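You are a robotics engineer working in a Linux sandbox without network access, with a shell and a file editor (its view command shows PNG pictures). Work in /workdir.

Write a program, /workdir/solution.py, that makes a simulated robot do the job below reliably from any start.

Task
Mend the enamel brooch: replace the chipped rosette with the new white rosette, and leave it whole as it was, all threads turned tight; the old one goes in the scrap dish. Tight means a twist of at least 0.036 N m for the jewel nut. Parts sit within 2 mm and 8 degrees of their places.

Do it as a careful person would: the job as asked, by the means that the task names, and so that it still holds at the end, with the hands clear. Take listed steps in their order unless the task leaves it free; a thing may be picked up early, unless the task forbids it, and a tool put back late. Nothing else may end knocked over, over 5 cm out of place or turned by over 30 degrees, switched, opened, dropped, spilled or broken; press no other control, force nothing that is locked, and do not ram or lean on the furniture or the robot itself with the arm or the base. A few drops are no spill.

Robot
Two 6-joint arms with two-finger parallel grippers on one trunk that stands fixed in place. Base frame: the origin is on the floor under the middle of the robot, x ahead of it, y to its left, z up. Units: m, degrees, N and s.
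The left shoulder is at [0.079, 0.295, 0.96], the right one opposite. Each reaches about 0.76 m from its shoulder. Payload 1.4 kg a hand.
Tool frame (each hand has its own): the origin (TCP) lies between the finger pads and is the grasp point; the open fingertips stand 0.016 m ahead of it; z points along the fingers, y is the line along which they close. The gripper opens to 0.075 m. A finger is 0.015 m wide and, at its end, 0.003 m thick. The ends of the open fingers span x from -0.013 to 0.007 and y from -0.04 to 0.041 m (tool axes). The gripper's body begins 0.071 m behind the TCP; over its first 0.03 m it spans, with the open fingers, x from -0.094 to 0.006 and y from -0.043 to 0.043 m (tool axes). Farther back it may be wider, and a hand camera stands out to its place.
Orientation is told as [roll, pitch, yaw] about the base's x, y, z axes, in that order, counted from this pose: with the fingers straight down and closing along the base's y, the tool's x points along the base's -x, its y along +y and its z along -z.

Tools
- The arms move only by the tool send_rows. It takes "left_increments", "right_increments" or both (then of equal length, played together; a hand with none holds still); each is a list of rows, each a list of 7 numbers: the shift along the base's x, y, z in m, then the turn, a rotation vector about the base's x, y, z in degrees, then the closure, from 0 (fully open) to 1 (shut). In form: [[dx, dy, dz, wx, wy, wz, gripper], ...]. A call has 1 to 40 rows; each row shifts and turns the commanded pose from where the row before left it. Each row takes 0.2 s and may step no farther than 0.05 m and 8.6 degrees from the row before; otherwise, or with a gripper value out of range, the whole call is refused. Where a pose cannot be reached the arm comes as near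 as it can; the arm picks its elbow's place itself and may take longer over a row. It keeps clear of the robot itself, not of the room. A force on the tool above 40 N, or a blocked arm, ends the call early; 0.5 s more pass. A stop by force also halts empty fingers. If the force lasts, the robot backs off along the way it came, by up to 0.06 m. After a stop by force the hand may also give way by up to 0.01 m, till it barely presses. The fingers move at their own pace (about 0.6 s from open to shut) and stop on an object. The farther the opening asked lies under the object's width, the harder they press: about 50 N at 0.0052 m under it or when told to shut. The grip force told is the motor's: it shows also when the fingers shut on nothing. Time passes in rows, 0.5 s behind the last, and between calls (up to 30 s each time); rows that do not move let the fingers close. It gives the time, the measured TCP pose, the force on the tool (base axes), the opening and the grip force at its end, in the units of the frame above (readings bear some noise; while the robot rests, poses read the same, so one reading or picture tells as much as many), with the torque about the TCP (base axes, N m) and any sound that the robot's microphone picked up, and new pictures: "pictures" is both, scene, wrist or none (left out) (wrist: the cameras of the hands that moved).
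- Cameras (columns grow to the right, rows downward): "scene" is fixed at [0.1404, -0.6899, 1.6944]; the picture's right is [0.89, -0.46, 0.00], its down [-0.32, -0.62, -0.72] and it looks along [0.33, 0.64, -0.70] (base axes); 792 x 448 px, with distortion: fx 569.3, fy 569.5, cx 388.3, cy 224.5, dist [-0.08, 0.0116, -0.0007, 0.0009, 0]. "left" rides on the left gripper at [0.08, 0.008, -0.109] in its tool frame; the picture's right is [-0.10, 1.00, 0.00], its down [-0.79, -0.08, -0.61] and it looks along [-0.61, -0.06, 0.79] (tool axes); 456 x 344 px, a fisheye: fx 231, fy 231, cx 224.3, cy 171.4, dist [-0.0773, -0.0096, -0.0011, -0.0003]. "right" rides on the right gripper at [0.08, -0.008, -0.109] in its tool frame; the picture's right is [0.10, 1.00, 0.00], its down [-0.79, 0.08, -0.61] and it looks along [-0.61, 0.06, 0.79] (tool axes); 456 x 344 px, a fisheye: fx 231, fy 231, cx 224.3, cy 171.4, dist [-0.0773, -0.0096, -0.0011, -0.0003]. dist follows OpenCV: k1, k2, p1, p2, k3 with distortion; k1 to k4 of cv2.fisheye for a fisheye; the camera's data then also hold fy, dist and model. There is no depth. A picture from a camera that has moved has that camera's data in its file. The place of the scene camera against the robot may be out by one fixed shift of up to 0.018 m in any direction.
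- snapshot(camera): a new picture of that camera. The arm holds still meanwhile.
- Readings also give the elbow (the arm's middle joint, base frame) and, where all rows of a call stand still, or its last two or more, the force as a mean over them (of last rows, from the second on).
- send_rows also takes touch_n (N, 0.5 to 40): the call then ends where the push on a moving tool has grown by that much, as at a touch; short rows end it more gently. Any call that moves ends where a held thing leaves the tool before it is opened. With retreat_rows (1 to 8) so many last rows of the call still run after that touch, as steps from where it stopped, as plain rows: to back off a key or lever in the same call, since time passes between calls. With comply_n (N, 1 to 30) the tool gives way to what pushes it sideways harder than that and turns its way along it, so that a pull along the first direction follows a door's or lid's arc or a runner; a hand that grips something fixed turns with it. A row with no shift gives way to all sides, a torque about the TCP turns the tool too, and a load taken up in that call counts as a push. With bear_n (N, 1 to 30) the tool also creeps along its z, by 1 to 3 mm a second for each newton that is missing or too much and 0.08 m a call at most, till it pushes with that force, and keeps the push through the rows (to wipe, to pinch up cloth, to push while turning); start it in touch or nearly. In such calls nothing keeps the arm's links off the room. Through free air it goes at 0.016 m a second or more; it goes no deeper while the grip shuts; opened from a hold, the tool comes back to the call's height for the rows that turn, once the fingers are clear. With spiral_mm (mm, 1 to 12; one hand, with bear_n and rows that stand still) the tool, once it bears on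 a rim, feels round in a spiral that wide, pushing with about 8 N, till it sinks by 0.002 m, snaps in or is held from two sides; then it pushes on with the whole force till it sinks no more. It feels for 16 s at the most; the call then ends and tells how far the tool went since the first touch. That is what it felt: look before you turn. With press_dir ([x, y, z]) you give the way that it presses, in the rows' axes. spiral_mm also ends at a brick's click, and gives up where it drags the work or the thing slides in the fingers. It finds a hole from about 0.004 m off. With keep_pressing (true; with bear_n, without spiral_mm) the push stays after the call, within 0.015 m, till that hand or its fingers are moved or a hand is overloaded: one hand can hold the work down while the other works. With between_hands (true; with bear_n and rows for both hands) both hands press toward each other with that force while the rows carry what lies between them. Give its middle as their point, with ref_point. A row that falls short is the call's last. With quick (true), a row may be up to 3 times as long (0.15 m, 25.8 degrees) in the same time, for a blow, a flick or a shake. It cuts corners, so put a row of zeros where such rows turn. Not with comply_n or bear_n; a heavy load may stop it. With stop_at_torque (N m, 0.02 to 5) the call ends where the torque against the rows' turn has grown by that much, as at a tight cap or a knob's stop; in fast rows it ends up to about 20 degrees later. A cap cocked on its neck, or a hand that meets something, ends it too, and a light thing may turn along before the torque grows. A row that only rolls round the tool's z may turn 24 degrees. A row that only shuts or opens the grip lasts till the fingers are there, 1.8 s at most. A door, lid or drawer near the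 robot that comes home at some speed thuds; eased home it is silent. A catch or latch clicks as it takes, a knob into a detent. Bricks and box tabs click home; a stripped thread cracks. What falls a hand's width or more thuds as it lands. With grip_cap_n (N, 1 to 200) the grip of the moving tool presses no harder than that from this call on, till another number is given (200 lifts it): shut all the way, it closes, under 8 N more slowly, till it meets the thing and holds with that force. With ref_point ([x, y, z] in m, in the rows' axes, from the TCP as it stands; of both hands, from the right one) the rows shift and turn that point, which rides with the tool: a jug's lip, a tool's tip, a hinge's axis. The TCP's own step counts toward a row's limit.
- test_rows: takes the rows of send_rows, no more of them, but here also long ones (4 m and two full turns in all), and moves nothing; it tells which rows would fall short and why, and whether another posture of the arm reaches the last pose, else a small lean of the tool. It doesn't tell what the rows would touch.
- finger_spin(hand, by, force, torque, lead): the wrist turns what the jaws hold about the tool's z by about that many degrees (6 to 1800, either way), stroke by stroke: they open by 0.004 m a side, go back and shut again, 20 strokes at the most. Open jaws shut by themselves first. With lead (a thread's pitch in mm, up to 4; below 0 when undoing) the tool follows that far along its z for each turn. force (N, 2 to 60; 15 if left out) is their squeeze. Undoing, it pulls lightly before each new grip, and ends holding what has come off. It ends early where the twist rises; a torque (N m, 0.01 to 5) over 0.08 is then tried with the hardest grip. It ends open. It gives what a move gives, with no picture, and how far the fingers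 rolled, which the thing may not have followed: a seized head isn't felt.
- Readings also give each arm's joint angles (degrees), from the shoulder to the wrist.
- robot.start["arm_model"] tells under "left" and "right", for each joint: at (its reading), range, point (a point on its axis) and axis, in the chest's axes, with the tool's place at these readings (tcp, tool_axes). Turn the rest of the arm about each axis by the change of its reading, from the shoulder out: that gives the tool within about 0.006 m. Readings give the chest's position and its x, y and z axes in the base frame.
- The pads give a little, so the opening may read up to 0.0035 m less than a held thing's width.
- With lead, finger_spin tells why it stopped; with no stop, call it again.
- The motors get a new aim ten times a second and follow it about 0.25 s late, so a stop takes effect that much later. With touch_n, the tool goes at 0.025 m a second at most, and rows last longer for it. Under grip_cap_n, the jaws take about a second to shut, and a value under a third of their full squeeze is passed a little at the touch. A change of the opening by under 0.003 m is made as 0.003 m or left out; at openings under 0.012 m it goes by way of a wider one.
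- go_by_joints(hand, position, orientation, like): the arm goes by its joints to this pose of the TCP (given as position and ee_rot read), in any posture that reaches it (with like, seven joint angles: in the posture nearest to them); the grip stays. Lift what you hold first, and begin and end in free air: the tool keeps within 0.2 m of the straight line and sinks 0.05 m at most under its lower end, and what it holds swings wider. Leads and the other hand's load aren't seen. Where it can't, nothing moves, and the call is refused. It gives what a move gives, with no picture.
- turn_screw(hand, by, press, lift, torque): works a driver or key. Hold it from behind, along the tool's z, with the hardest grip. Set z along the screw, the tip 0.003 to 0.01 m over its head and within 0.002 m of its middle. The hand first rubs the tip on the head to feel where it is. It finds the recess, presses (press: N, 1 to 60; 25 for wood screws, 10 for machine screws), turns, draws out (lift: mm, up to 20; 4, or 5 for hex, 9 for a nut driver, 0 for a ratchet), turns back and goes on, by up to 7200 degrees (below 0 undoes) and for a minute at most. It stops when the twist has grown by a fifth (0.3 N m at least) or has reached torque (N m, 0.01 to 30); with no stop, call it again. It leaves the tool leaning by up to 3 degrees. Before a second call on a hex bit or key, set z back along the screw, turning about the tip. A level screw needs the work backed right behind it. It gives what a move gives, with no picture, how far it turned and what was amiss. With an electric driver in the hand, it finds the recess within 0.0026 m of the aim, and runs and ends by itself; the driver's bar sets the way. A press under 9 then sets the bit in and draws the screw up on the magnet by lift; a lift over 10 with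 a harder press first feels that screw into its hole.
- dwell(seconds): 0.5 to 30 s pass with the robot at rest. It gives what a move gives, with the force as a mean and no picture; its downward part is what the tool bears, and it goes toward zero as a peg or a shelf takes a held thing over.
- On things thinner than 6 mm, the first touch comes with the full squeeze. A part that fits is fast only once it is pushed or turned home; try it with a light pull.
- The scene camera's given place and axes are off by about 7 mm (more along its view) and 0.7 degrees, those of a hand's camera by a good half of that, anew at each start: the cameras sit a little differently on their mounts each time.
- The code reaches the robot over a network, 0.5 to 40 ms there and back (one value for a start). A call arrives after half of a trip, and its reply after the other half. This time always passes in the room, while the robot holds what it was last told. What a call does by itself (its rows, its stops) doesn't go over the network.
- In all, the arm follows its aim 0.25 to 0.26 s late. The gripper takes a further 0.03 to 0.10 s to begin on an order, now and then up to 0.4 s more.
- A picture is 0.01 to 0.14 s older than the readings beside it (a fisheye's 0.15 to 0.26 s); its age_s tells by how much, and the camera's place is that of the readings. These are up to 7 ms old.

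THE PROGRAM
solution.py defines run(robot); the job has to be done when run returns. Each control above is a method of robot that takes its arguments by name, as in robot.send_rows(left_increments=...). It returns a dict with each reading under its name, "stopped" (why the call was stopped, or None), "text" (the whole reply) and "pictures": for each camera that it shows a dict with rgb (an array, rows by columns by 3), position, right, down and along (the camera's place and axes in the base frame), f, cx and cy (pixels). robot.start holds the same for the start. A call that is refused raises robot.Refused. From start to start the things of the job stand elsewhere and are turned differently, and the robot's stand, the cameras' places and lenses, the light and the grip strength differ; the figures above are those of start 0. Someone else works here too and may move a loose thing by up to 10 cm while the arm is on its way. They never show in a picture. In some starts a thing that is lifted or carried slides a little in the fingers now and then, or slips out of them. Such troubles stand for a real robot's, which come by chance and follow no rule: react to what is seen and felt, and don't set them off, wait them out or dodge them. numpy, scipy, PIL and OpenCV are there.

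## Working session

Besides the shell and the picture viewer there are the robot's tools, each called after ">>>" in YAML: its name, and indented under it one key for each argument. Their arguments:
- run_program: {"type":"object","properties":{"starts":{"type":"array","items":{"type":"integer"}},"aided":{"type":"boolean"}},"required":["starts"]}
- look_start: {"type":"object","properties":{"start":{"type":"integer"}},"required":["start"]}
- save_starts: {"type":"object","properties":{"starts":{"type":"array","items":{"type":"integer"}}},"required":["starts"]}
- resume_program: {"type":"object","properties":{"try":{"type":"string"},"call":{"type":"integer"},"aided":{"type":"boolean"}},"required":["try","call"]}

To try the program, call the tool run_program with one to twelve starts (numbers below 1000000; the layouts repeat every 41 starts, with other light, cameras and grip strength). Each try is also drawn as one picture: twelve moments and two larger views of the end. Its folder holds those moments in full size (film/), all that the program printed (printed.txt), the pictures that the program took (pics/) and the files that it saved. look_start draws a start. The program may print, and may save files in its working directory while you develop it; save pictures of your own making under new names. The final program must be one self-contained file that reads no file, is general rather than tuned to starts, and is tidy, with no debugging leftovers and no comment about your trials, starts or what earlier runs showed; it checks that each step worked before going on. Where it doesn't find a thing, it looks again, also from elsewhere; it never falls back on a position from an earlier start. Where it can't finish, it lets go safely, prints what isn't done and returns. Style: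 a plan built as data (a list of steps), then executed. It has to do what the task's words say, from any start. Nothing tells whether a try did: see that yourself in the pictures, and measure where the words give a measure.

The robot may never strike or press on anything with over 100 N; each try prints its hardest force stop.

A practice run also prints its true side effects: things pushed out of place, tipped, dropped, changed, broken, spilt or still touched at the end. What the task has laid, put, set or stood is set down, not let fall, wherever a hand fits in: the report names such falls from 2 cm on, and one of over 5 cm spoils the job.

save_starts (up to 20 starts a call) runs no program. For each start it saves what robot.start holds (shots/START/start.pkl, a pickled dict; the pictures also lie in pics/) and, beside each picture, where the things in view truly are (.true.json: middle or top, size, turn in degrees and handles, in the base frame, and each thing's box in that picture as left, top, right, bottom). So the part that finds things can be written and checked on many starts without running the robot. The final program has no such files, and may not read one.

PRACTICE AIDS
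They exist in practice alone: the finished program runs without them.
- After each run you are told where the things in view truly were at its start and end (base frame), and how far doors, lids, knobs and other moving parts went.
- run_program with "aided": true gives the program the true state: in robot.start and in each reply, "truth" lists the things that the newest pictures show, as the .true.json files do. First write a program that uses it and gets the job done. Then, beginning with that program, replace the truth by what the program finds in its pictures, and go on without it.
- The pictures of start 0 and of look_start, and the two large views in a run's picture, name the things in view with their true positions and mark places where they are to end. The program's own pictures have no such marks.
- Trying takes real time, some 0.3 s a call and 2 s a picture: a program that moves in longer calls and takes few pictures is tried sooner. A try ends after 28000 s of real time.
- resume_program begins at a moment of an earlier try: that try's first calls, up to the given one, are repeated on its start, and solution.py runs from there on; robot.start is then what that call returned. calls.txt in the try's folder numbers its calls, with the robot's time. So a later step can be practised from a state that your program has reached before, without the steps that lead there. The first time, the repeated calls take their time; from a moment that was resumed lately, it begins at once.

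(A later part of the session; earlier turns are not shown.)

```bash
cd /workdir && cat src/d_arm.py
```

```text
# ---------------------------------------------------------------- one arm

JOINTS = [0, 1, 3, 4, 5, 6]                             # the third of the seven readings is no joint
FRICTION = np.array([.45, 1.45, .8, .85, .85, .75])     # how far a joint trails its command
PULSE = np.array([.75, 2.3, 1.3, 1.15, 1.45, 1.15])     # the short push that just moves a joint
SCATTER = np.array([.07, .16, .25, .14, .06, .07])      # how far such a push may miss
BACKLASH = np.array([.15, .06, .06, .06, .08, .06])     # play between a motor and its link
TIP = np.array([0., 0., .016])                          # between the fingertips, in the tool's frame
OPENING = .075


def grip_pose(point, yaw, lean=0.):
    """The tool's pose with its fingertips about `point`, leaning toward the camera's side."""
    return shift(*point) @ turn("z", yaw) @ turn("y", -lean) @ pose(FINGERS_DOWN) @ shift(*-TIP)


def hand_yaw(tool):
    return yaw_of(tool @ pose(FINGERS_DOWN))


class Arm:
    """Moves one arm by its joints against their friction, and tracks where it truly is on the board."""

    def __init__(self, robot, side):
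        self.robot, self.side = robot, side
        start, model = robot.start, robot.start["arm_model"][side]
        chest = pose(np.array(start["chest axes"]).T, start["chest position"])
        self.zero, self.limits = np.array(model["at"])[JOINTS], np.array(model["range"], float)[JOINTS]
        self.limits += np.array([[5, -5], [5, -5], [16, -5], [3, -3], [4, -4], [4, -4]])
        self.pivots = apply(chest, np.array(model["point"])[JOINTS])
        self.axes = unit(np.array(model["axis"])[JOINTS] @ chest[:3, :3].T)
        self.home = chest @ pose(Rotation.from_matrix(np.array(model["tool_axes"]).T).as_matrix(), model["tcp"])
        self.q = self.read_joints(start)
        self.reading, self.command, self.closure = start, self.q.copy(), 0.
        self.pulse, self.friction = PULSE, FRICTION     # both are learnt as the arm moves
        self.bias = np.zeros(6)                         # command less angle at which a joint is at rest
        self.base = np.eye(4)                           # the robot's base in the board's frame
        self.offset, self.play = np.zeros((2, 6))       # true joint angle less its reading
        self.doubt = None                               # covariance of base, offset and play
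        data = start["pictures"][side]
        axes = Rotation.from_matrix(np.array([data["right"], data["down"], data["along"]]).T)
        self.nominal_mount = inv(self.forward(self.q)) @ pose(axes.as_matrix(), data["position"])
        self.mount = self.nominal_mount
        self.finger_pictures = [Picture(data, self.opening)]

    # -- kinematics

    def chain(self, q):
        """The tool's pose at these joint angles, and each joint's twist."""
        T, twists = np.eye(4), []
        for axis, pivot, angle in zip(self.axes, self.pivots, np.radians(q - self.zero)):
            a, p = T[:3, :3] @ axis, apply(T, pivot)
            twists.append([p[1] * a[2] - p[2] * a[1], p[2] * a[0] - p[0] * a[2], p[0] * a[1] - p[1] * a[0], *a])
            R = cv2.Rodrigues(axis * angle)[0]
            T = T @ pose(R, pivot - R @ pivot)
        return T @ self.home, np.array(twists).T

    def forward(self, q):
        return self.chain(q)[0]

    def rates(self, q, point):
        """Motion of a point of the tool (metres) and the tool's turn (radians), per degree of each joint."""
        T, twists = self.chain(q)
        linear = twists[:3] + np.cross(twists[3:].T, apply(T, point)).T
        return T, np.radians(np.vstack([linear, twists[3:]]))

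    def read_joints(self, reading):
        """The joint angles, made finer with the help of the tool's pose."""
        q = np.array(reading[self.side + "_joint angles"])[JOINTS]
        T, J = self.rates(q, np.zeros(3))
        R = Rotation.from_euler("xyz", reading[self.side + "_ee_rot"], degrees=True).as_matrix() @ FINGERS_DOWN
        miss = np.r_[reading[self.side + "_position"] - T[:3, 3], rotvec(R @ T[:3, :3].T)]
        w = np.repeat([1e4, 1e3], 3)
        A = np.vstack([J * w[:, None], np.eye(6) / .06])
        return q + np.linalg.lstsq(A, np.r_[miss * w, np.zeros(6)], rcond=None)[0]

    def solve(self, target, near=None):
        """Joint readings at which the tool truly has this pose on the board, or None."""
        target = inv(self.base) @ target
        q = (self.q if near is None else near) + self.offset
        for _ in range(25):
            T, J = self.rates(q, np.zeros(3))
            miss = np.r_[target[:3, 3] - T[:3, 3], rotvec(target @ inv(T))]
            if np.abs(miss).max() < 1e-5:
                q = q - self.offset
                q[5] = wrap(q[5])
                return q if self.margin(q) >= 0 else None
            q = q + np.clip(np.linalg.solve(J.T @ J + 1e-10 * np.eye(6), J.T @ miss), -20, 20)
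            q[2] = max(q[2], 5)
        return None

    def heading(self, point):
        """The direction in which the arm stretches out to a point of the board."""
        x, y, _ = point - apply(self.base, self.pivots[0])
        return np.degrees(np.arctan2(y, x))

    def ease(self, targets):
        """How many degrees the joints keep from their limits at these poses; negative if one is out of reach."""
        q, least = self.q, np.inf
        for target in targets:
            q = self.solve(target, q)
            if q is None:
                return -1.
            least = min(least, q[2] - self.limits[2, 0], 3 * self.margin(q))
        return least

    def margin(self, q):
        return min((q - self.limits[:, 0]).min(), (self.limits[:, 1] - q).min())

    @property
    def tool(self):
        """The tool's true pose on the board."""
        return self.base @ self.forward(self.q + self.offset + self.play)

    @property
    def tip(self):
        return apply(self.tool, TIP)

    @property
    def opening(self):
        return self.reading[self.side + "_gripper_width"]

    # -- readings and pictures

    def note(self, reading):
        """Takes in a reply of the robot: the play follows the motors, and doubt grows with the way gone."""
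        q = self.read_joints(reading)
        moved, self.q, self.reading = q - self.q, q, reading
        moved = moved * (np.abs(moved) > .05)
        self.play = np.clip(self.play - moved, np.minimum(self.play, -BACKLASH), np.maximum(self.play, BACKLASH))
        if self.doubt is not None:
            kept = np.exp(-np.abs(moved) / .5)
            self.play = np.where(kept < .3, np.clip(self.play, -BACKLASH, BACKLASH), self.play)
            keep = np.r_[np.ones(12), kept]
            growth = np.r_[np.zeros(6), .002 * np.abs(moved), .15 ** 2 * (1 - kept ** 2) + .02 ** 2]
            self.doubt = self.doubt * np.outer(keep, keep) + np.diag(growth)

    def jostled(self):
        """Allows for the loose board having been shifted by the hand."""
        self.doubt = self.doubt + np.diag(np.r_[.001, .001, 0, 0, 0, .008, np.zeros(12)] ** 2)

    def snapshot(self):
        picture = Picture(self.robot.snapshot(camera=self.side)["pictures"][self.side], self.opening)
        picture.hide_hand(self.mount, 4)
        return picture

    def camera_rates(self):
        """The camera's twist on the board per unit of base, offset and play."""
        twists = self.chain(self.q + self.offset + self.play)[1]
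        turns = self.base[:3, :3] @ twists[3:]
        joints = np.radians(np.vstack([self.base[:3, :3] @ twists[:3] + np.cross(self.base[:3, 3], turns.T).T, turns]))
        return np.hstack([np.eye(6), joints, joints])

    def register(self, picture):
        """Finds the board in a picture and corrects the arm's model by it. Tells whether that worked."""
        guess, J = self.tool @ self.mount, self.camera_rates()
        spread = J @ self.doubt @ J.T + np.diag([1e-4 ** 2] * 3 + [5e-4 ** 2] * 3)
        sure = np.sqrt(np.trace(spread[3:, 3:])) < .02
        best = None
        for start in (0, .012, .03) if sure else (.03, .012):
            camera = pull_to_mat(picture, guess, start) if start else guess
            result = track_board(picture, camera, guess, spread * (4 if start else 1))
            best = result if best is None or result[2] > best[2] else best
            if best[2] > .72:
                break
        camera, information, picture.share = best
        picture.camera = guess
        if picture.share < .55:
            return False
        prior = np.linalg.inv(self.doubt)
        gain = self.doubt @ J.T @ np.linalg.inv(spread)
        picture.jump = untwist(inv(guess @ inv(self.mount)) @ camera @ inv(self.mount))
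        for _ in range(3):
            x = gain @ untwist(camera @ inv(self.tool @ self.mount))
            self.base = twist(x[:6]) @ self.base
            self.offset, self.play = self.offset + x[6:12], self.play + x[12:]
        self.doubt = np.linalg.inv(prior + J.T @ information @ J)
        picture.camera = self.tool @ self.mount
        picture.doubt = J @ self.doubt @ J.T
        return True

    def find_board(self, picture):
        """Looks for the board anywhere in the picture."""
        best = (0, None)
        for board in board_guesses(picture, self.forward(self.q) @ self.mount):
            self.start_tracking(inv(board))
            self.register(picture)
            best = max(best, (picture.share, board), key=lambda b: b[0])
            if picture.share > .8:
                return True
        self.start_tracking(inv(best[1]))
        return self.register(picture) and picture.share > .65

    def relocate(self, picture):
        """Finds the board near where it was or, failing that, anywhere; the arm's own errors stay known."""
        known = self.base, self.offset, self.play, self.doubt
        self.doubt = self.doubt + np.diag(np.r_[.02, .02, 0, 0, 0, .1, np.zeros(12)] ** 2)
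        if self.register(picture) and picture.share > .65 or self.find_board(picture):
            return True
        self.base, self.offset, self.play, self.doubt = known
        return False

    def calibrate(self):
        """Measures the camera's place on the hand again, with one more picture of the fingers."""
        self.finger_pictures.append(self.snapshot())
        self.mount, u = calibrate_mount(self.finger_pictures, self.nominal_mount)
        self.doubt = self.doubt + np.diag(np.r_[np.zeros(6), [.3] * 6, np.zeros(6)] ** 2)
        log("mount", (self.mount - self.nominal_mount)[:3, 3] * 1e3, u * 1e3)

    def start_tracking(self, base):
        self.base, self.offset, self.play = base, np.zeros(6), np.zeros(6)
        self.doubt = np.diag(np.r_[.03, .03, .03, .006, .006, .1, [2.] * 6, [.15] * 6] ** 2)

    # -- moving

    def send(self, commands, **options):
        """Runs through these joint commands, one row each (more where a row would be too long)."""
        rows, last = [], self.forward(self.command)
        for q in commands:
            T = self.forward(q)
            step = np.r_[T[:3, 3] - last[:3, 3], np.degrees(rotvec(T @ inv(last)))]
            parts = int(max(np.linalg.norm(step[:3]) / .048, np.linalg.norm(step[3:]) / 8.4)) + 1
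            rows += [[*map(float, step / parts), float(self.closure)]] * parts
            last = T
        for i in range(0, len(rows), 40):
            reply = self.robot.send_rows(**{self.side + "_increments": rows[i:i + 40]}, **options)
            self.note(reply)
            if reply["stopped"] or "out of reach" in reply["text"]:
                self.command = self.q.copy()
                return False
        self.command = np.array(commands[-1], float)
        return True

    def follow(self, path, free=True, **options):
        """Moves through these joint angles, a row each, leading every joint by its friction."""
        path, start = np.array(path), self.q
        steps = np.diff(np.vstack([start, path]), axis=0)
        commands = list(path + self.bias + np.clip(steps / .08, -1, 1) * self.friction)
        done = self.send(commands + [commands[-1], path[-1] + self.bias], **options)
        if done and free:
            lag, most = path[-1] - self.q, self.friction + .6
            self.command -= lag - np.clip(lag, -most, most)
            way = np.sign(steps[-1]) * (np.abs(steps[-2:]).min(0) > .08) * (np.abs(path[-1] - start) > 1.5)
            short = .2 * np.clip(lag * way, -1, 1)
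            self.friction = np.clip(self.friction + short, .4 * FRICTION, 2 * FRICTION)
            self.bias = np.clip(self.bias + short * way, -1.5, 1.5)
        return done

    def line(self, target, speed=.02, point=TIP):
        """Joint angles that take a point of the tool straight to where the target pose has it, or None."""
        start = self.base @ self.forward(self.q + self.offset)
        a, b = apply(start, point), apply(target, point)
        ahead = self.heading((a + b) / 2)
        spin = wrap(hand_yaw(target) - ahead) - wrap(hand_yaw(start) - ahead)
        rest = rotvec(inv(turn("z", spin) @ start) @ target)
        count = int(1.25 * max(np.linalg.norm(b - a) / speed, (abs(spin) + np.degrees(np.linalg.norm(rest))) / 6.5)) + 2
        path, q = [], self.q
        for t in np.arange(1, count + 1) / count:
            t -= .1 * np.sin(2 * np.pi * t)
            R = (turn("z", t * spin) @ start @ twist(np.r_[0, 0, 0, t * rest]))[:3, :3]
            q = self.solve(pose(R, a + t * (b - a) - R @ point), q)
            if q is None:
                return None
            path.append(q)
        return path

    def go(self, target, speed=.02, free=True, point=TIP, **options):
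        path = self.line(target, speed, point)
        if path is None:
            end = self.solve(target)
            if end is None:
                raise Trouble("the place is out of the arm's reach")
            path = np.linspace(self.q, end, int(np.abs(end - self.q).max() / 5) + 4)[1:]
        return self.follow(path, free, **options)

    def nudge(self, change, free=True, harder=0.):
        """Turns joints by small angles with one short push each. Tells which of them stuck."""
        way, start = np.sign(change), self.q
        self.send([start + self.bias + way * (self.pulse + harder) + 1.25 * change, start + self.bias + change])
        moved = self.q - start
        stuck = (way != 0) & (np.abs(moved) < np.maximum(.04, .25 * np.abs(change)))
        if free:
            short = .35 * np.clip((change - moved) * way, -.5, .35) + .03 * stuck
            strayed = moved * (way == 0) * (np.abs(moved) > .2)
            self.pulse = np.clip(self.pulse + short, .4 * PULSE, 2 * PULSE)
            self.bias = np.clip(self.bias + short * way - .5 * strayed, -1.5, 1.5)
        return stuck

    def miss(self, target, point=TIP):
        """Shift of a point of the tool, and turn of the tool, that are still needed."""
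        tool = self.tool
        return np.r_[apply(target, point) - apply(tool, point), np.degrees(rotvec(target @ inv(tool)))]

    def is_near(self, target, across, height, angle=1.5, point=TIP):
        miss = np.abs(self.miss(target, point))
        return np.hypot(*miss[:2]) < across and miss[2] < height and miss[3:].max() < angle

    def creep(self, target, across, height, angle=1., point=TIP, free=True, stride=.004, tries=6):
        """Nudges the tool to the target, a short stride up or down at a time. Gives up where it is blocked."""
        tolerance = np.array([across, across, height, angle, angle, angle])
        harder, stalls = np.zeros(6), 0
        for _ in range(tries + int(abs(self.miss(target, point)[2]) / stride * 1.5)):
            if self.is_near(target, across, height, angle, point):
                return True
            miss = self.miss(target, point)
            miss[2] = np.clip(miss[2], -stride * (np.hypot(*miss[:2]) < across + .0015), stride)
            J = self.rates(self.q + self.offset, point)[1]
            J = np.vstack([self.base[:3, :3] @ J[:3], np.degrees(self.base[:3, :3] @ J[3:])])
            change = fewest_joints(J / tolerance[:, None], miss / tolerance)
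            change *= np.abs(change) > .02
            slack = np.clip(self.play + np.sign(change) * BACKLASH, -2 * BACKLASH, 2 * BACKLASH)
            before = self.tip[2]
            stuck = self.nudge(np.clip(change + slack * (slack * change > 0), -2, 2), free, harder)
            if not free:
                harder = np.minimum((harder + .15 * PULSE) * stuck, .4 * PULSE)
                stalls = (stalls + 1) * (miss[2] < -height and self.tip[2] - before > .3 * miss[2])
                if stalls == 3:
                    break
        return False

    def set_opening(self, width):
        self.closure = float(np.clip(1 - width / OPENING, 0, 1))
        if abs(width - self.opening) > .002:
            self.send([self.command] * 2)

    def shut(self, squeeze):
        self.closure = 1.
        self.send([self.command] * 4, grip_cap_n=squeeze)

    def park(self):
        """Moves the hand out of the other arm's way."""
        self.base, self.offset, self.play = np.eye(4), np.zeros(6), np.zeros(6)
        self.go(grip_pose([.27, 1.05 * self.pivots[0, 1], self.tip[2]], 0))


def fewest_joints(J, miss):
    """Joint changes that cancel most of the miss; each joint used costs its own scatter."""
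    best = (np.inf, None)
    for code in range(1, 64):
        used = (code >> np.arange(6)) & 1 > 0
        A = J[:, used]
        x = np.linalg.solve(A.T @ A + .3 * np.eye(A.shape[1]), A.T @ miss)
        left = np.abs(A @ x - miss)
        cost = (left ** 2 + 20 * np.maximum(left - .7, 0) ** 2).sum()
        cost += (A ** 2).sum(0) @ (SCATTER[used] ** 2 + (.15 * x) ** 2)
        if cost < best[0]:
            change = np.zeros(6)
            change[used] = x
            best = (cost, change)
    return best[1]
```

```bash
cd /workdir && cat src/e_parts.py src/z_dev.py
```

```text
# ---------------------------------------------------------------- what the things look like

CELL = .002
GRID = np.stack(np.meshgrid(np.arange(-.2, .14, CELL), np.arange(-.35, .35, CELL), indexing="ij"), -1)


def top_view(picture, image, z, covered):
    """An image as seen from above on the plane at height z, and which of its cells truly show."""
    pixels = picture.project(picture.camera, np.dstack([GRID, np.full(GRID.shape[:2], z)]))
    return picture.sample(image, pixels, cv2.INTER_LINEAR), picture.shows(pixels, covered).astype(np.float32)


def mean_over(region, top, seen):
    """The mean of what shows in this region round each cell, and the share of the region that shows."""
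    region = region.astype(np.float32) / region.sum()
    total, share = (cv2.filter2D(a, -1, region, borderType=cv2.BORDER_CONSTANT) for a in (top * seen, seen))
    return total / np.maximum(share, .05), share


def patch(half):
    return np.stack(np.meshgrid(*[np.arange(-int(half / CELL), int(half / CELL) + 1) * CELL] * 2, indexing="ij"), -1)


class Shape:
    """A thing with an outline. Its frame has the origin under its middle."""

    radius = height = face = 0.         # `face` is the height of its coloured surface
    period = 360.                       # the turn after which it looks the same
    mix = (1, 0, -1)                    # a colour mix that rises across its outline
    tint, least_tint = mix, 0           # a colour mix in which it stands out from other things

    def edges(self, eye):
        """Points of the outline, the direction in which the colour mix rises, and the edge's direction."""
        raise NotImplementedError

    def corners(self):
        rim = 1.05 * self.radius * ring(np.arange(10) * np.pi / 5)
        return np.vstack([rim, rim + self.height * UP])

    def fit(self, picture, guess, sigma, covered, reach=4):
        """Refines a pose on the outline. Gives the pose and the share of the edge points that agree."""
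        image, T, swell = picture.rgb @ np.array(self.mix, np.float32), guess, 0.
        prior = np.diag(1 / np.r_[sigma[:3], np.radians(sigma[3:]), .4] ** 2) * .5 ** 2
        for reach, scale in ((reach, reach / 2), (3, 1), (2, .6), (2, .4), (1.5, .3)):
            camera = inv(T) @ picture.camera
            points, rising, along = self.edges(camera[:3, 3])
            uv, n = picture.edge_normals(camera, points, rising, along)
            seen = picture.shows(uv, covered)
            if seen.sum() < 8:
                return guess, 0.
            r, rise = peaks(*picture.slopes(image, uv[seen] + swell * n[seen], n[seen], reach))
            good = rise > 10
            A = np.c_[-picture.jacobian(camera, points[seen], n[seen]), np.ones(len(r))]
            weights = good * rise ** 2 / (rise ** 2 + 20 ** 2)
            x, _ = robust_step(A, r, weights, scale, prior, np.r_[untwist(inv(guess) @ T), swell])
            T, swell = T @ twist(x[:6]), swell + x[6]
        agree = good & (np.abs(r - A @ x) < .8) & (abs(swell) < 1.2)
        picture.dbg = (uv[seen], n[seen], r, agree, swell)
        return T, agree.sum() / max(seen.sum(), .4 * len(seen))

    def fit_any_turn(self, picture, guess, sigma, covered):
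        turns = np.array([0, .25, -.25, .5]) * self.period if self.period < 360 else [0]
        fits = [self.fit(picture, guess @ turn("z", angle), sigma, covered, 5) for angle in turns]
        return max(fits, key=lambda found: found[1])

    def likely_places(self, picture, covered, count=5):
        """Rays from the camera toward the spots that have most nearly this thing's colour and size."""
        top, seen = top_view(picture, picture.rgb @ np.array(self.tint, np.float32), self.face + .004, covered)
        r = np.linalg.norm(patch(self.radius + .012), axis=-1)
        inside, share = mean_over(r < .9 * self.radius, top, seen)
        score = (inside - mean_over((r > self.radius + .002) & (r < self.radius + .011), top, seen)[0]) * (share > .6)
        for _ in range(count):
            best = np.unravel_index(np.argmax(score), score.shape)
            if score[best] > self.least_tint:
                yield np.r_[GRID[best], self.face + .004] - picture.camera[:3, 3]
            score[np.linalg.norm(GRID - GRID[best], axis=-1) < self.radius + .004] = 0


class Rosette(Shape):
    height, face, least_tint = .0056, .0037, 15

    def __init__(self, radius, petals, mix, tint):
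        self.radius, self.petals, self.period, self.mix, self.tint = radius, petals, 360 / petals, mix, tint
        self.middle = radius / (1 + np.sin(np.pi / petals))     # of the round end of a petal

    def edges(self, eye):
        petal, angle = np.meshgrid(np.arange(self.petals) * 2 * np.pi / self.petals, np.linspace(-1.35, 1.35, 9))
        u = ring((petal + angle).ravel())
        points = self.middle * ring(petal.ravel()) + (self.radius - self.middle - .0006) * u + self.face * UP
        return points, -u, np.cross(UP, u)


class Nut(Shape):
    """The nut, told by its red jewel."""

    radius, height, face = .007, .0125, .009
    mix, tint, least_tint = (1, -1.8, .6), (1, -1.3, 0), 35
    circles = np.array([[.0059, .0077], [.0034, .0125]])        # radius and height

    def edges(self, eye):
        u = ring(np.arange(28) * np.pi / 14)
        rings = self.circles[:, :1, None] * u + self.circles[:, 1:, None] * UP
        shadow = eye + (rings - eye) * eye[2] / (eye[2] - rings[..., 2:])
        return rings[np.argmax((shadow * u).sum(-1), 0), np.arange(len(u))], -u, np.cross(UP, u)


class Back(Shape):
    """The brooch's back, told by its two leaves. Its origin is where the first rosette lies."""

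    mix = (-.6, 1, -.4)
    leaf = np.array([[-.0155, .005], [-.0252, .0063], [-.0343, .0147], [-.0393, .0276], [-.0257, .0267],
                     [-.0142, .0208], [-.0105, .0125]])

    def edges(self, eye):
        t = np.linspace(.15, .85, 5)[:, None, None]
        a, b = self.leaf[:-1], self.leaf[1:]
        points = np.c_[(a + t * (b - a)).reshape(-1, 2), np.full(5 * len(a), -.001)]
        along = np.c_[np.tile(unit(b - a), (5, 1)), np.zeros(5 * len(a))]
        return [np.vstack([v, v * [1, -1, 1]]) for v in (points, np.cross(along, UP), along)]

    def corners(self):
        half = np.c_[np.vstack([self.leaf, [[.006, .016], [.016, .006]]]), np.zeros(len(self.leaf) + 2)]
        return np.vstack([half, half * [1, -1, 1]])


class Dish(Shape):
    half, height, floor = np.array([.05, .055]), .018, .004

    def corners(self):
        return np.array([[x * self.half[0], y * self.half[1], z]
                         for x in (-1, 1) for y in (-1, 1) for z in (0, self.height)])

    def find(self, picture, covered):
        """The likeliest pose of the shiny dish, whose rim is busy and whose floor is plain, and its score."""
        grey = np.log(cv2.GaussianBlur(picture.rgb[..., 1], (0, 0), .6) + 20)
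        top, seen = top_view(picture, grey, .009, covered | grow(picture.warmth() > .2, 2))
        seen = cv2.erode(seen, np.ones((3, 3)))
        slope = [cv2.Sobel(top, cv2.CV_32F, *d) / 8 for d in ((0, 1), (1, 0))]
        busy = np.minimum(np.hypot(*slope), .08)
        best = (0, None)
        for yaw in range(-90, 90, 6):
            axes = turn("z", yaw)[:2, :2]
            u = patch(.08) @ axes
            floor, share = mean_over((np.abs(u) < self.half - .018).all(-1), busy, seen)
            score = (share > .4) * 1.
            for k in (0, 1):
                across = np.minimum(np.abs(slope[0] * axes[0, k] + slope[1] * axes[1, k]), .08).astype(np.float32)
                for s in (1, -1):
                    side = (np.abs(s * u[..., k] - self.half[k] + .003) < .0045) & (np.abs(u[..., 1 - k]) < .043)
                    rim, share = mean_over(side, across, seen)
                    score *= np.where(share > .3, np.maximum(rim - floor, 0), .006) ** .25
            cell = np.unravel_index(np.argmax(score), score.shape)
            best = max(best, (score[cell], shift(*GRID[cell]) @ turn("z", yaw)), key=lambda b: b[0])
        return best[1], best[0]


WHITE = Rosette(.029, 8, (0, .2, .8), (0, .2, .8))
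PINK = Rosette(.0219, 6, (.5, -1, .5), (.3, -1, .7))
YELLOW = Rosette(.0148, 6, (0, 1, -1), (-.3, 1, -.9))
NUT, BACK, DISH = Nut(), Back(), Dish()


# ---- development only
import pickle as _pickle, time as _time, traceback as _tb, os as _os
class Logged:
    def __init__(s, robot):
        s._r = robot; s.Refused = robot.Refused; s.old = []
        if globals().get('RESUME'):
            s.old = _pickle.load(open('/workdir/runs/%s/log.pkl' % RESUME[0], 'rb'))[:RESUME[1] + 1]
        s.start = s.old[0][2] if s.old else robot.start
        s.log = [('start', None, s.start)]; s.last = s.start
    def __getattr__(s, name):
        def f(**k):
            if len(s.log) < len(s.old):
                n, kk, o = s.old[len(s.log)]
                assert n == name, ('replay differs', len(s.log), n, name)
                if kk != k: print('REPLAY ARGS DIFFER', len(s.log))
                s.log.append((n, kk, o)); s.last = o
                if len(s.log) == len(s.old): print('---- live from here')
                if isinstance(o, str): raise s.Refused(o)
                return o
            try: o = getattr(s._r, name)(**k)
            except s.Refused as e:
                s.log.append((name, k, str(e))); print('REFUSED', e); raise
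            if o.get('stopped'): print('STOPPED', o['stopped'])
            for l in o['text'].split('\n'):
                if l and not l.startswith(('left', 'right', 'chest', 'time', 'picture')) and name != 'snapshot': print('   TEXT', len(s.log), l[:200])
            s.log.append((name, k, o)); s.last = o
            return o
        return f
NOTES = []
class Until(Exception): pass
def until(n):
    if len(ROBOT.log) - 1 >= n: raise Until
def mark(*a, **k): NOTES.append((len(ROBOT.log) - 1, a, k))
def truth(name):
    for _, _, o in ROBOT.log[::-1]:
        for t in o.get('truth', []) if isinstance(o, dict) else []:
            if t['name'] == name and 'centre' in t: return t
def tr(*names):
    o = [o for _, _, o in ROBOT.log if isinstance(o, dict) and o.get('truth')]
    if not o: return ''
    b = np.array([t for t in ROBOT.start['truth'] if t['name'] == 'brooch board'][0]['centre']) - [0, 0, .007]
    return ' | '.join('%s %s y%d t%s' % (t['name'].split()[0], np.round((t['centre'] - b) * 1e3).astype(int), t.get('yaw'), t.get('tilt'))
                      for n in names for t in o[-1]['truth'] if t['name'].startswith(n) and 'centre' in t)
def log(*a):
    if 'ROBOT' in globals(): print(len(ROBOT.log) - 1, *[np.round(x, 2) if isinstance(x, (float, tuple)) else x for x in a], '\n      ' + tr(*WATCH) if a[0] in ('=====', 'pushed', 'slide', 'pull', 'over post', 'turned', 'first turn') and tr(*WATCH) else '')
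WATCH = ('jewel', 'yellow', 'pink', 'chipped', 'new', 'brooch back', 'brooch board')
def log_look(m, ok):
    a, p = m.arm, m.picture
    mark('look', camera=p.camera, mount=a.mount, tag='', things={k: None if t.pose is None else t.pose.copy() for k, t in m.things.items()}, held=m.held and m.held.name)
    log('look', ok, '%.2f' % p.share, 'tip', a.tip * 1e3, 'tilt %.1f yaw %.1f open %.1f' % (180 - tilt_of(a.tool), hand_yaw(a.tool), a.opening * 1e3), 'jump', p.jump[:3] * 1e3 if ok else '')
def log_fit(m, t, T, share):
    if T is not None: log('     fit', t.name, T[:3, 3] * 1e3, 'yaw %.1f tilt %.1f share %.2f' % (yaw_of(T), tilt_of(T), share), *(('in hand', (apply(inv(m.arm.tool), T[:3, 3]) - TIP) * 1e3) if t is m.held else ()))
def log_align(m, T, point): log('     miss', m.arm.miss(T, point) * [1e3, 1e3, 1e3, 1, 1, 1])
def log_turn(m, angle, gone):
    a = m.arm; r = a.reading; s = a.side
    log('TURN %.1f gone %.1f' % (angle, gone), 'tip', a.tip * 1e3, 'F', np.array(r[s + '_ft_force']), 'T', np.array(r[s + '_wrist_torque']), 'open %.1f grip %.1f' % (a.opening * 1e3, r[s + '_grip_force']), 'cmd-q', a.command - a.bias - a.q, r['stopped'])
_run = run
def run(robot):
    global ROBOT
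    ROBOT = Logged(robot); t = _time.time()
    np.set_printoptions(precision=2, suppress=True, linewidth=200)
    try: _run(ROBOT)
    except Until: pass
    finally:
        _pickle.dump(ROBOT.log, open('log.pkl', 'wb')); _pickle.dump(NOTES, open('notes.pkl', 'wb'))
        print('real', round(_time.time() - t), 'cpu', round(_time.process_time()), 'calls', len(ROBOT.log))
```

```bash
cd /workdir && cat src/f_job.py
```

```text
# ---------------------------------------------------------------- the job

SEAT = .027                 # height of the brooch's disc, on which the stack lies
POST = .022                 # length of the post above the disc
TURNS = 6                   # of the nut on its thread
PITCH = .0006
SAFE = .072                 # fingertips at this height clear everything on the board
SQUEEZE = 15.               # newtons; at this grip the nut slips in the fingers once it is well tight
FINGER_HALF_WIDTH = .0065
LEANS = (0, 6, 10, 14, 18)

LYING = np.array([.002, .002, .0002, .5, .5, 6])        # how far a pose may be from where it was last seen
IN_HAND = np.array([.002, .002, .0003, 1, 1, 8])
LIFTED = np.array([.002, .002, .004, 3, 3, 6])


class Slipped(Trouble):
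    """The thing has left the fingers or slid in them."""


class Thing:
    def __init__(self, name, shape, level=None):
        self.name, self.shape = name, shape
        self.level = level              # its place in the brooch's stack
        self.pose = None                # on the board, as last seen
        self.on_post = False
        self.angle = None               # of its petals on the finished brooch

    @property
    def place(self):
        return self.pose[:3, 3]


def level(T):
    return shift(*T[:3, 3]) @ turn("z", yaw_of(T))


def finger_points(opening):
    """Points all over both fingers, in the tool's frame."""
    t = np.linspace(0, 1, 6)[:, None, None, None]
    points = np.vstack([(b[None, :, None] * t + b[None, None, :] * (1 - t)).reshape(-1, 3) for b in FINGER_BODIES])
    points = np.unique(points, axis=0) + [0, opening / 2, 0]
    return np.vstack([points, points * [1, -1, 1]])


class Mender:
    def __init__(self, robot):
        self.robot, self.arm = robot, None
        self.things = {thing.name: thing for thing in (
            Thing("back", BACK), Thing("chipped rosette", WHITE, 0), Thing("new rosette", WHITE, 0),
            Thing("pink rosette", PINK, 1), Thing("yellow rosette", YELLOW, 2), Thing("jewel nut", NUT, 3),
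            Thing("dish", DISH))}
        self.back, self.nut, self.dish = (self.things[name] for name in ("back", "jewel nut", "dish"))
        self.held = self.grasp = self.in_hand = None    # the thing, its pose in the tool when taken, and now
        self.picture = None
        self.sink = .002

    # -- seeing

    def cover(self, over=-1., but=None):
        """Pixels of the last picture that are covered by things higher than `over`."""
        mask = np.zeros(self.picture.hidden.shape, bool)
        for thing in self.things.values():
            T = self.arm.tool @ self.in_hand if thing is self.held else thing.pose
            if T is not None and thing is not but and T[2, 3] > over:
                mask |= self.picture.outline(self.arm.tool @ self.arm.mount, apply(T, thing.shape.corners()))
        return grow(mask, 1)

    def look(self, may_leave=False):
        """Takes a picture and updates the hand's pose, the brooch and what is held. Tells if the board showed."""
        picture = self.picture = self.arm.snapshot()
        picture.covered = self.cover()
        found = self.arm.register(picture)
        if not found:
            self.arm.jostled()
            found = self.arm.register(picture)
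        log_look(self, found)
        if not found and may_leave:
            return self.find_board()
        picture.balance(MAT_POINTS)
        if self.held:
            self.see_held()
        if found and self.back.pose is not None:
            self.see_brooch()
        return found

    def see(self, thing, sigma=LYING, guess=None):
        """Where a thing shows close to where it was, or None."""
        guess = thing.pose if guess is None else guess
        covered = self.cover(guess[2, 3] + .002 * (thing is not self.back) - .001, thing)
        T, share = thing.shape.fit(self.picture, guess, sigma, covered)
        log_fit(self, thing, T, share)
        return T if share > .55 else None

    def follow_up(self, thing):
        T = self.see(thing)
        if T is not None:
            thing.pose = shift(*T[:2, 3], thing.place[2]) @ turn("z", yaw_of(T))
        return T is not None

    def see_brooch(self):
        if self.follow_up(self.back):
            for thing in self.things.values():
                if thing.on_post:
                    thing.pose[:2, 3] = self.back.place[:2]

    def see_held(self):
        tool = self.arm.tool
        T = self.see(self.held, IN_HAND, tool @ self.grasp)
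        if T is not None:
            self.in_hand = inv(tool) @ T
        self.held.pose = tool @ self.in_hand

    def search(self, thing):
        """Looks for a thing anywhere in the last picture."""
        picture, shape, last = self.picture, thing.shape, thing.pose
        covered, eye = self.cover(but=thing), picture.camera[:3, 3]
        if shape is DISH:
            T, score = DISH.find(picture, covered)
            log_fit(self, thing, T, score)
            thing.pose = T if score > .02 else last
            return score > .02
        best = (None, .7)
        for ray in shape.likely_places(picture, covered):
            for z in {self.support(eye + ray), 0}:
                guess = shift(*(eye + ray * (z + shape.face - eye[2]) / ray[2])[:2], z)
                found = shape.fit_any_turn(picture, guess, np.array([.004, .004, .0003, 1, 1, 12]), covered)
                if abs(self.support(found[0][:3, 3]) - z) < .001:
                    best = max(best, found, key=lambda f: f[1])
        if best[0] is None:
            return False
        yaw = 0 if last is None else yaw_of(last)
        thing.pose = shift(*best[0][:3, 3]) @ turn("z", yaw + wrap(yaw_of(best[0]) - yaw, shape.period))
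        log_fit(self, thing, thing.pose, best[1])
        return True

    def support(self, point):
        """The height of what a small thing at this place lies on."""
        if np.linalg.norm(PEGS - point[:2], axis=1).min() < PEG_RADIUS:
            return PEG_HEIGHT
        if self.dish.pose is not None and (np.abs(apply(inv(self.dish.pose), point)[:2]) < DISH.half).all():
            return DISH.floor
        return 0. if (np.abs(point[:2]) < BOARD).all() else -.009

    def lookouts(self, near=(0, 0)):
        """Poses from which the board is seen well, the one nearest to a place first."""
        spots = [(min(near[0], 0) - .03, .7 * near[1], .11), (-.05, 0, .16), (-.05, .1, .13), (-.05, -.1, .13)]
        for spot in map(np.array, spots):
            for lean in (0, 10, 20, 30):
                target = grip_pose(spot, self.arm.heading(spot) / 2, lean)
                if self.arm.ease([target]) > 5:
                    yield target
                    break

    def find_board(self):
        """Finds the board anew from above."""
        for target in self.lookouts():
            self.travel(target)
            picture = self.picture = self.arm.snapshot()
            if self.arm.relocate(picture):
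                picture.balance(MAT_POINTS)
                return True
        raise Trouble("the brooch board is not to be seen")

    def find(self, thing):
        """Makes sure where a loose thing is, looking from several places if need be."""
        near = (0, 0) if thing.pose is None else thing.place[:2]
        for target in [None, *self.lookouts(near)]:
            if target is not None:
                self.travel(target)
                self.look(may_leave=True)
            if thing.pose is not None and thing.shape is not DISH and self.follow_up(thing) or self.search(thing):
                return
        raise Trouble(f"the {thing.name} is not to be seen")

    # -- moving

    def check_grip(self):
        if self.held and self.arm.opening < 1.5 * self.held.shape.radius:
            name, self.held = self.held.name, None
            raise Slipped(f"the {name} slipped out of the fingers")

    def travel(self, target):
        """Goes to a pose, over the top of everything unless it is straight above or below."""
        arm = self.arm
        here, there = arm.tip, apply(target, TIP)
        if np.linalg.norm((there - here)[:2]) > .008 or abs(wrap(hand_yaw(target) - hand_yaw(arm.tool))) > 10:
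            if here[2] < SAFE - .006:
                arm.go(shift(z=SAFE - here[2]) @ arm.tool, .012)
            if there[2] < SAFE - .006:
                arm.go(shift(z=SAFE - there[2]) @ target)
                self.check_grip()
                self.look(may_leave=True)
        arm.go(target, .02 if there[2] > SAFE - .006 else .008)
        self.check_grip()

    def align(self, goal, across, height, watch=None, point=TIP, rounds=6, free=True):
        """Looks and nudges in turn until the tool is at goal(), which follows what the pictures show."""
        for _ in range(rounds):
            self.look()
            if watch and not self.follow_up(watch) and not watch.on_post:
                return False
            log_align(self, goal(), point)
            if self.arm.is_near(goal(), across, height, point=point):
                return True
            self.arm.creep(goal(), .7 * across, .7 * height, point=point, free=free, tries=4)
            self.check_grip()
        return self.arm.is_near(goal(), 2 * across, 2 * height, 3, point)

    def grip_at(self, T, yaw, lean, above=.0012):
        """The tool's pose for gripping a thing at T, with the fingers' lowest corner just above its foot."""
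        return grip_pose(T[:3, 3] + UP * (above + self.sink + FINGER_HALF_WIDTH * np.sin(np.radians(lean))), yaw, lean)

    def room(self, tool, opening, but):
        """How far the fingers at this pose keep from the other things on the board."""
        points = apply(tool, finger_points(opening))
        posts = [(peg, PEG_RADIUS, PEG_HEIGHT) for peg in PEGS if np.linalg.norm(peg - but.place[:2]) > PEG_RADIUS]
        posts += [(t.place[:2], t.shape.radius, t.place[2] + t.shape.height) for t in self.things.values()
                  if t.pose is not None and t not in (but, self.back, self.dish, self.held)]
        posts += [((0, 0), .034, SEAT), ((0, 0), .003, SEAT + POST), ((-.029, .019), .013, SEAT),
                  ((-.029, -.019), .013, SEAT)]
        gaps = [np.maximum(np.linalg.norm(points[:, :2] - middle, axis=1) - radius, points[:, 2] - top)
                for middle, radius, top in posts]
        in_dish = apply(inv(self.dish.pose), points)
        gaps.append(np.maximum(np.abs((np.abs(in_dish[:, :2]) - DISH.half + .003).max(1)) - .003,
                               in_dish[:, 2] - DISH.height))
        return np.min(gaps)

    def span(self, thing):
        """The opening with which the fingers go round a thing."""
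        return min(2 * thing.shape.radius + .016, OPENING)

    def choose_grip(self, thing, goal=None):
        """Hand yaw and lean for taking a thing between two petals each side, and for bringing it to a goal."""
        shape, choices = thing.shape, []
        step, first = (15, 0) if shape is NUT else (shape.period, yaw_of(thing.pose) + shape.period / 2 - 90)
        for yaw in wrap(first + np.arange(0, 360, step)):
            for lean in LEANS:
                tool = self.grip_at(thing.pose, yaw, lean)
                tools = [tool] + ([] if goal is None else [goal @ inv(thing.pose) @ tool])
                ease = self.arm.ease(tools + [shift(z=.04) @ t for t in tools])
                if ease > 3:
                    room = 1 if thing.on_post else self.room(tool, self.span(thing), thing)
                    awry = sum(abs(wrap(hand_yaw(t) - self.arm.heading(t[:3, 3]) / 2)) for t in tools) / len(tools)
                    choices.append((lean + awry / 5 + max(20 - ease, 0) + max(.006 - room, 0) * 6000, yaw, lean))
        if not choices:
            raise Trouble(f"the {thing.name} is out of the arm's reach")
        return min(choices)[1:]

    def close_on(self, thing, squeeze=SQUEEZE):
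        self.arm.shut(squeeze)
        self.arm.jostled()
        if not 1.65 * thing.shape.radius < self.arm.opening < 2 * thing.shape.radius + .002:
            self.arm.set_opening(self.span(thing))
            raise Slipped(f"the fingers missed the {thing.name}")

    def hold(self, thing):
        """Notes how the thing, which still stands on its support, sits between the shut fingers."""
        self.look()
        T = self.see(thing, LYING * [1, 1, 1, 1, 1, 2])
        T = thing.pose if T is None else shift(*T[:2, 3], thing.place[2]) @ turn("z", yaw_of(T))
        self.held, thing.on_post = thing, False
        self.grasp = self.in_hand = inv(self.arm.tool) @ T

    def take(self, thing, goal=None):
        """Grips a thing and lifts it clear."""
        arm = self.arm
        if not thing.on_post:
            self.find(thing)
        yaw, lean = self.choose_grip(thing, goal)
        log("take", thing.name, yaw, lean)
        yaw -= yaw_of(thing.pose) * (thing.shape is not NUT)

        def grip():
            return self.grip_at(thing.pose, yaw + yaw_of(thing.pose) * (thing.shape is not NUT), lean)

        hover = shift(z=thing.shape.height + .008)
        self.rise()
        arm.set_opening(self.span(thing))
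        self.travel(shift(z=.004) @ hover @ grip())
        if not self.align(lambda: hover @ grip(), .002, .003, thing):
            raise Slipped(f"the {thing.name} is not where it was")
        arm.creep(shift(z=.002) @ grip(), .001, .001)
        if not self.align(grip, .0008, .0006, thing):
            raise Slipped(f"the fingers did not get round the {thing.name}")
        threaded = thing.on_post
        self.close_on(thing)
        self.hold(thing)
        if threaded:
            self.slide_to(SEAT + POST + .004)
        self.rise()

    def rise(self):
        if self.arm.tip[2] < SAFE - .006:
            self.arm.go(shift(z=SAFE - self.arm.tip[2]) @ self.arm.tool, .008)
        self.check_grip()

    def carrying(self, T):
        """The tool's pose at which the held thing is at T."""
        return T @ inv(self.in_hand)

    def over_post(self, z, aside=(0, 0)):
        """The pose of the held thing on the post's axis at this height, turned as it is now."""
        return shift(*(self.back.place[:2] + aside), z) @ turn("z", yaw_of(self.held.pose))

    def slide_to(self, z):
        """Slides the held thing along the post in short stretches, keeping it centred."""
        arm, point = self.arm, self.in_hand[:3, 3]
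        for _ in range(8):
            now = self.held.place[2]
            if abs(z - now) < .0008 or now > z > SEAT + POST:
                break
            arm.creep(self.carrying(self.over_post(now + np.clip(z - now, -.008, .008))), .0007, .0006,
                      point=point, free=False, stride=.003, tries=3)
            self.check_grip()
            arm.jostled()
            self.look()
            log("slide", self.held.place * 1e3)
        return self.held.place[2]

    def release(self):
        thing, self.held = self.held, None
        self.arm.set_opening(min(self.arm.opening + .012, OPENING))
        self.arm.jostled()
        return thing

    def set_down(self, T):
        """Lowers the held thing to the pose T until it stands, and lets go."""
        arm, point = self.arm, self.in_hand[:3, 3]
        self.travel(shift(z=.016) @ self.carrying(T))
        self.align(lambda: shift(z=.006) @ self.carrying(T), .002, .002, point=point)
        arm.creep(shift(z=-.0005) @ self.carrying(T), .002, .0006, point=point, free=False, stride=.003, tries=3)
        self.check_grip()
        self.look()
        thing = self.release()
        thing.pose = shift(*thing.place[:2], self.support(thing.place)) @ turn("z", yaw_of(thing.pose))
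        self.rise()
        self.look(may_leave=True)

    def free_spot(self):
        """A pose on the mat for the held thing, with room for the fingers and within easy reach."""
        thing, choices = self.held, []
        for x in np.arange(-.075, .03, .015):
            for y in np.arange(-.18, .181, .015):
                spot = shift(x, y, 0) @ turn("z", yaw_of(thing.pose))
                tool = self.carrying(spot)
                room = min(self.room(tool, self.span(thing), thing), self.gap_round(spot, thing))
                if room > .004:
                    choices.append((np.hypot(x, y) + 6 * max(.018 - room, 0), len(choices), spot))
        best = (np.inf, None)
        for cost, _, spot in sorted(choices):
            if cost < best[0]:
                ease = self.arm.ease([self.carrying(spot), shift(z=SAFE) @ self.carrying(spot)])
                best = min(best, (cost + .005 * max(20 - ease, 0) if ease > 3 else np.inf, spot), key=lambda b: b[0])
        if best[1] is None:
            raise Trouble(f"there is no free spot for the {thing.name}")
        return best[1]

    def gap_round(self, T, thing):
        """How far a thing at T keeps from all others."""
        discs = [(peg, PEG_RADIUS) for peg in PEGS] + [((0, 0), .034), ((-.029, .019), .013), ((-.029, -.019), .013)]
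        discs += [(t.place[:2], t.shape.radius + .004) for t in self.things.values()
                  if t.pose is not None and t not in (thing, self.back, self.dish)]
        gaps = [np.linalg.norm(T[:2, 3] - middle) - radius for middle, radius in discs]
        gaps.append((np.abs(apply(inv(self.dish.pose), T[:3, 3])[:2]) - DISH.half).max())
        gaps.append((MAT - np.abs(T[:2, 3])).min() + .008)
        return min(gaps) - thing.shape.radius

    # -- the nut

    def stroke_range(self):
        """The lean and the two hand yaws between which the nut is turned."""
        middle = self.arm.heading(self.nut.place)
        for lean, half in ((10, 90), (10, 75), (13, 75), (16, 70), (19, 60), (22, 45)):
            yaws = middle + np.linspace(-half, half, 5)
            if self.arm.ease([self.grip_at(self.nut.pose, yaw, lean) for yaw in yaws]) > 12:
                return lean, middle - half, middle + half
        raise Trouble("the nut is out of the arm's reach")

    def grip_nut(self, yaw, lean, squeeze=SQUEEZE):
        """Swings the open fingers round the nut to this yaw and shuts them on it."""
        def grip():
            return self.grip_at(self.nut.pose, yaw, lean)

        arm = self.arm
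        arm.set_opening(.036)
        if np.linalg.norm(arm.miss(grip())[:3]) < .006:
            arm.go(grip(), free=False)
        else:
            self.travel(shift(z=.02) @ grip())
            self.align(lambda: shift(z=.014) @ grip(), .002, .003)
        if not self.align(grip, .0008, .0008):
            raise Slipped("the fingers did not get round the nut")
        self.close_on(self.nut, squeeze)

    def turn_nut(self, to_yaw, rise=0., **options):
        """Turns the gripped nut about the post up to this hand yaw. Gives the angle gone."""
        arm, axis = self.arm, shift(*self.back.place)
        before = hand_yaw(arm.tool)
        ahead = arm.heading(self.back.place)
        angle = wrap(to_yaw - ahead) - wrap(before - ahead)
        target = shift(z=rise) @ axis @ turn("z", angle) @ inv(axis) @ arm.tool
        arm.go(target, free=False, point=apply(inv(arm.tool), self.nut.place), **options)
        arm.jostled()
        gone = wrap(hand_yaw(arm.tool) - ahead) - wrap(before - ahead)
        log_turn(self, angle, gone)
        self.nut.pose = shift(z=PITCH * gone / 360) @ self.nut.pose
        return gone

    def comes_off(self):
        """Pulls the gripped nut up a little and tells whether the brooch stayed behind."""
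        arm, start = self.arm, self.arm.tool
        arm.creep(shift(z=.004) @ start, .001, .0008, free=False, stride=.002, tries=3)
        self.look()
        rosette = self.things["pink rosette"]
        lifted = self.see(rosette, LIFTED, shift(z=.002) @ rosette.pose)
        risen = (arm.tool - start)[2, 3]
        log("pull", risen * 1e3, None if lifted is None else (lifted[:3, 3] - rosette.place) * 1e3)
        if lifted is not None and lifted[2, 3] - rosette.place[2] < risen / 2:
            return True
        arm.creep(shift(z=-.0005) @ start, .001, .0006, free=False, stride=.003, tries=3)
        return False

    # -- the steps

    def survey(self):
        """Finds the board, chooses the nearer arm, and measures the camera, the brooch and the loose things."""
        arms = [Arm(self.robot, side) for side in ("left", "right")]
        for seer in arms[::-1]:
            seer.finger_pictures[0].hide_hand(seer.mount, 8)
            if seer.find_board(seer.finger_pictures[0]):
                break
        else:
            raise Trouble("the brooch board is not to be seen")
        board = inv(seer.base)
        arm, idle = sorted(arms, key=lambda a: np.linalg.norm(a.pivots[0] - board[:3, 3]))
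        idle.park()
        self.arm = arm
        arm.start_tracking(inv(board))
        arm.go(next(t for t in self.lookouts() if t[2, 3] > .15))
        arm.calibrate()
        self.find_board()
        self.back.pose = shift(z=SEAT)
        stack = [thing for thing in self.things.values() if thing.level is not None and "new" not in thing.name]
        for thing in stack:
            thing.pose, thing.on_post = shift(z=SEAT + thing.level * WHITE.height), True
        for name in ("dish", "new rosette"):
            self.find(self.things[name])
        lean = next(lean for lean in LEANS if arm.ease([grip_pose(SAFE * UP, 0, lean)]) > 10)
        arm.set_opening(.03)
        self.travel(grip_pose([0, 0, .09], 0, lean))
        arm.calibrate()
        arm.set_opening(.05)
        self.travel(grip_pose([0, 0, SAFE], 0, lean))
        arm.calibrate()
        self.look(may_leave=True)
        if not self.follow_up(self.back):
            raise Trouble("the brooch is not in its holder")
        for thing in stack[:3]:
            T, share = thing.shape.fit_any_turn(self.picture, thing.pose, LYING * [.3, .3, 1, 1, 1, 2],
                                                self.cover(thing.place[2] + .001))
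            log_fit(self, thing, T, share)
            if share < .5:
                raise Trouble(f"the {thing.name} is not to be seen on the brooch")
            thing.pose = thing.pose @ turn("z", yaw_of(T))
            thing.angle = yaw_of(T) - yaw_of(self.back.pose)
        self.things["new rosette"].angle = self.things["chipped rosette"].angle

    def unscrew(self, name):
        lean, low, high = self.stroke_range()
        log("strokes", lean, low, high)
        turned = 0.
        while turned < 360 * (TURNS + 3):
            left = 360 * TURNS + 60 - turned
            start = low if left > 1.6 * (high - low) or left < high - low else high - (left - .8 * (high - low))
            self.grip_nut(start, lean, SQUEEZE if turned else 2 * SQUEEZE)
            last = left < high - low
            if last:
                self.hold(self.nut)
            turned += self.turn_nut(high, .0005 * last)
            if last and self.comes_off():
                return self.rise()
            self.held, self.nut.on_post = None, True
        raise Trouble("the nut does not come off")

    def lay_aside(self, name):
        thing = self.things[name]
        if self.held is not thing:
            self.take(thing)
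        self.set_down(self.free_spot())
        self.find(thing)

    def scrap(self, name):
        thing = self.things[name]
        if self.held is not thing:
            self.take(thing)
        for _ in range(3):
            was = self.dish.place.copy()
            self.travel(shift(z=SAFE) @ self.carrying(self.dish_spot()))
            self.look(may_leave=True)
            self.find(self.dish)
            if np.linalg.norm(self.dish.place - was) < .012:
                break
        self.set_down(self.dish_spot())
        self.find(thing)
        if self.support(thing.place) != DISH.floor:
            raise Slipped(f"the {name} is not in the dish")

    def dish_spot(self):
        """The pose for the held rosette in the dish, tilted no more than the arm's reach demands."""
        thing, choices = self.held, []
        ahead = self.arm.heading(self.dish.place)
        for tilt in range(0, 31, 5):
            for yaw in range(-180, 180, 15):
                lift = DISH.floor + (thing.shape.radius + .003) * np.sin(np.radians(tilt))
                spot = shift(*self.dish.place[:2], lift) @ turn("z", ahead) @ turn("y", -tilt) @ turn("z", yaw)
                tool = self.carrying(spot)
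                ease = self.arm.ease([tool, shift(z=SAFE) @ tool])
                if ease > 3:
                    room = self.room(tool, self.arm.opening + .008, thing)
                    awry = abs(wrap(hand_yaw(tool) - ahead / 2))
                    cost = tilt + awry / 10 + max(12 - ease, 0) + max(.008 - room, 0) * 3000
                    choices.append((cost, len(choices), spot, tilt, hand_yaw(tool), ease, room))
        if not choices:
            raise Trouble("the dish is out of the arm's reach")
        log("dish spot", min(choices)[3:])
        return min(choices)[2]

    def meet_post(self, yaw, depth):
        """Brings the held thing's hole over the post and lowers it until the post is `depth` inside."""
        arm, top = self.arm, SEAT + POST
        self.travel(self.carrying(shift(*self.back.place[:2], top + .02) @ turn("z", yaw)))
        for aside in [(0, 0), (0, 0), *(.0011 * ring(np.radians([0, 180, 90, 270]))[:, :2]),
                      *(.002 * ring(np.radians([0, 180, 60, 240, 120, 300]))[:, :2])]:
            def over(z):
                return self.carrying(shift(*(self.back.place[:2] + aside), z) @ turn("z", yaw))

            point = self.in_hand[:3, 3]
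            self.align(lambda: over(top + .002), .0005, .001, point=point)
            log("over post", aside)
            arm.creep(over(top - depth - .001), .0006, .0006, point=point, free=False, stride=.003, tries=2)
            self.check_grip()
            self.look()
            log("pushed", self.held.place * 1e3)
            if self.held.place[2] < top - depth / 2 - .0003:
                return
            arm.creep(over(top + .002), .001, .001, point=point, free=False)
        raise Slipped(f"the {self.held.name} does not go on the post")

    def thread_on(self, name):
        thing, seat = self.things[name], SEAT + self.things[name].level * WHITE.height
        self.find(thing)
        yaw = yaw_of(thing.pose) + wrap(thing.angle + thing.level * 1.5 + 1 - yaw_of(thing.pose), thing.shape.period)
        if self.held is not thing:
            self.take(thing, shift(z=seat) @ turn("z", yaw))
        self.meet_post(yaw, .003)
        z = self.slide_to(seat)
        self.release()
        thing.pose, thing.on_post = shift(*self.back.place[:2], seat) @ turn("z", yaw_of(thing.pose)), True
        self.rise()
        self.look(may_leave=True)
        if not self.follow_up(thing):
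            raise Trouble(f"the {name} does not sit on the brooch")

    def screw_on(self, name):
        nut, seat = self.nut, SEAT + 3 * WHITE.height
        self.take(nut, shift(z=seat) @ turn("z", yaw_of(nut.pose)))
        self.meet_post(yaw_of(nut.pose), .0016)
        lean, low, high = self.stroke_range()
        turned = self.turn_nut(hand_yaw(self.arm.tool) - 60, -.001)
        self.look()
        log("first turn", self.held.place * 1e3)
        if self.comes_off():
            raise Trouble("the nut does not take")
        self.release()
        nut.pose, nut.on_post = shift(*self.back.place[:2], seat + TURNS * PITCH), True
        while turned > -360 * (TURNS + .6):
            self.grip_nut(high, lean)
            turned += self.turn_nut(low, -.0005)
            log("turned", turned)
        self.arm.set_opening(.036)

    def withdraw(self):
        self.rise()
        self.look()
        for thing in self.things.values():
            if thing.on_post:
                self.follow_up(thing)
        self.arm.go(shift(z=.08) @ self.arm.tool)


PLAN = [
    (Mender.survey,),
    (Mender.unscrew, "jewel nut"),
    (Mender.lay_aside, "jewel nut"),
    (Mender.lay_aside, "yellow rosette"),
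    (Mender.lay_aside, "pink rosette"),
    (Mender.scrap, "chipped rosette"),
    (Mender.thread_on, "new rosette"),
    (Mender.thread_on, "pink rosette"),
    (Mender.thread_on, "yellow rosette"),
    (Mender.screw_on, "jewel nut"),
    (Mender.withdraw,),
]


def run(robot):
    mender = Mender(robot)
    for step, *arguments in PLAN:
        log("=====", step.__name__, *arguments)
        step(mender, *arguments)
```

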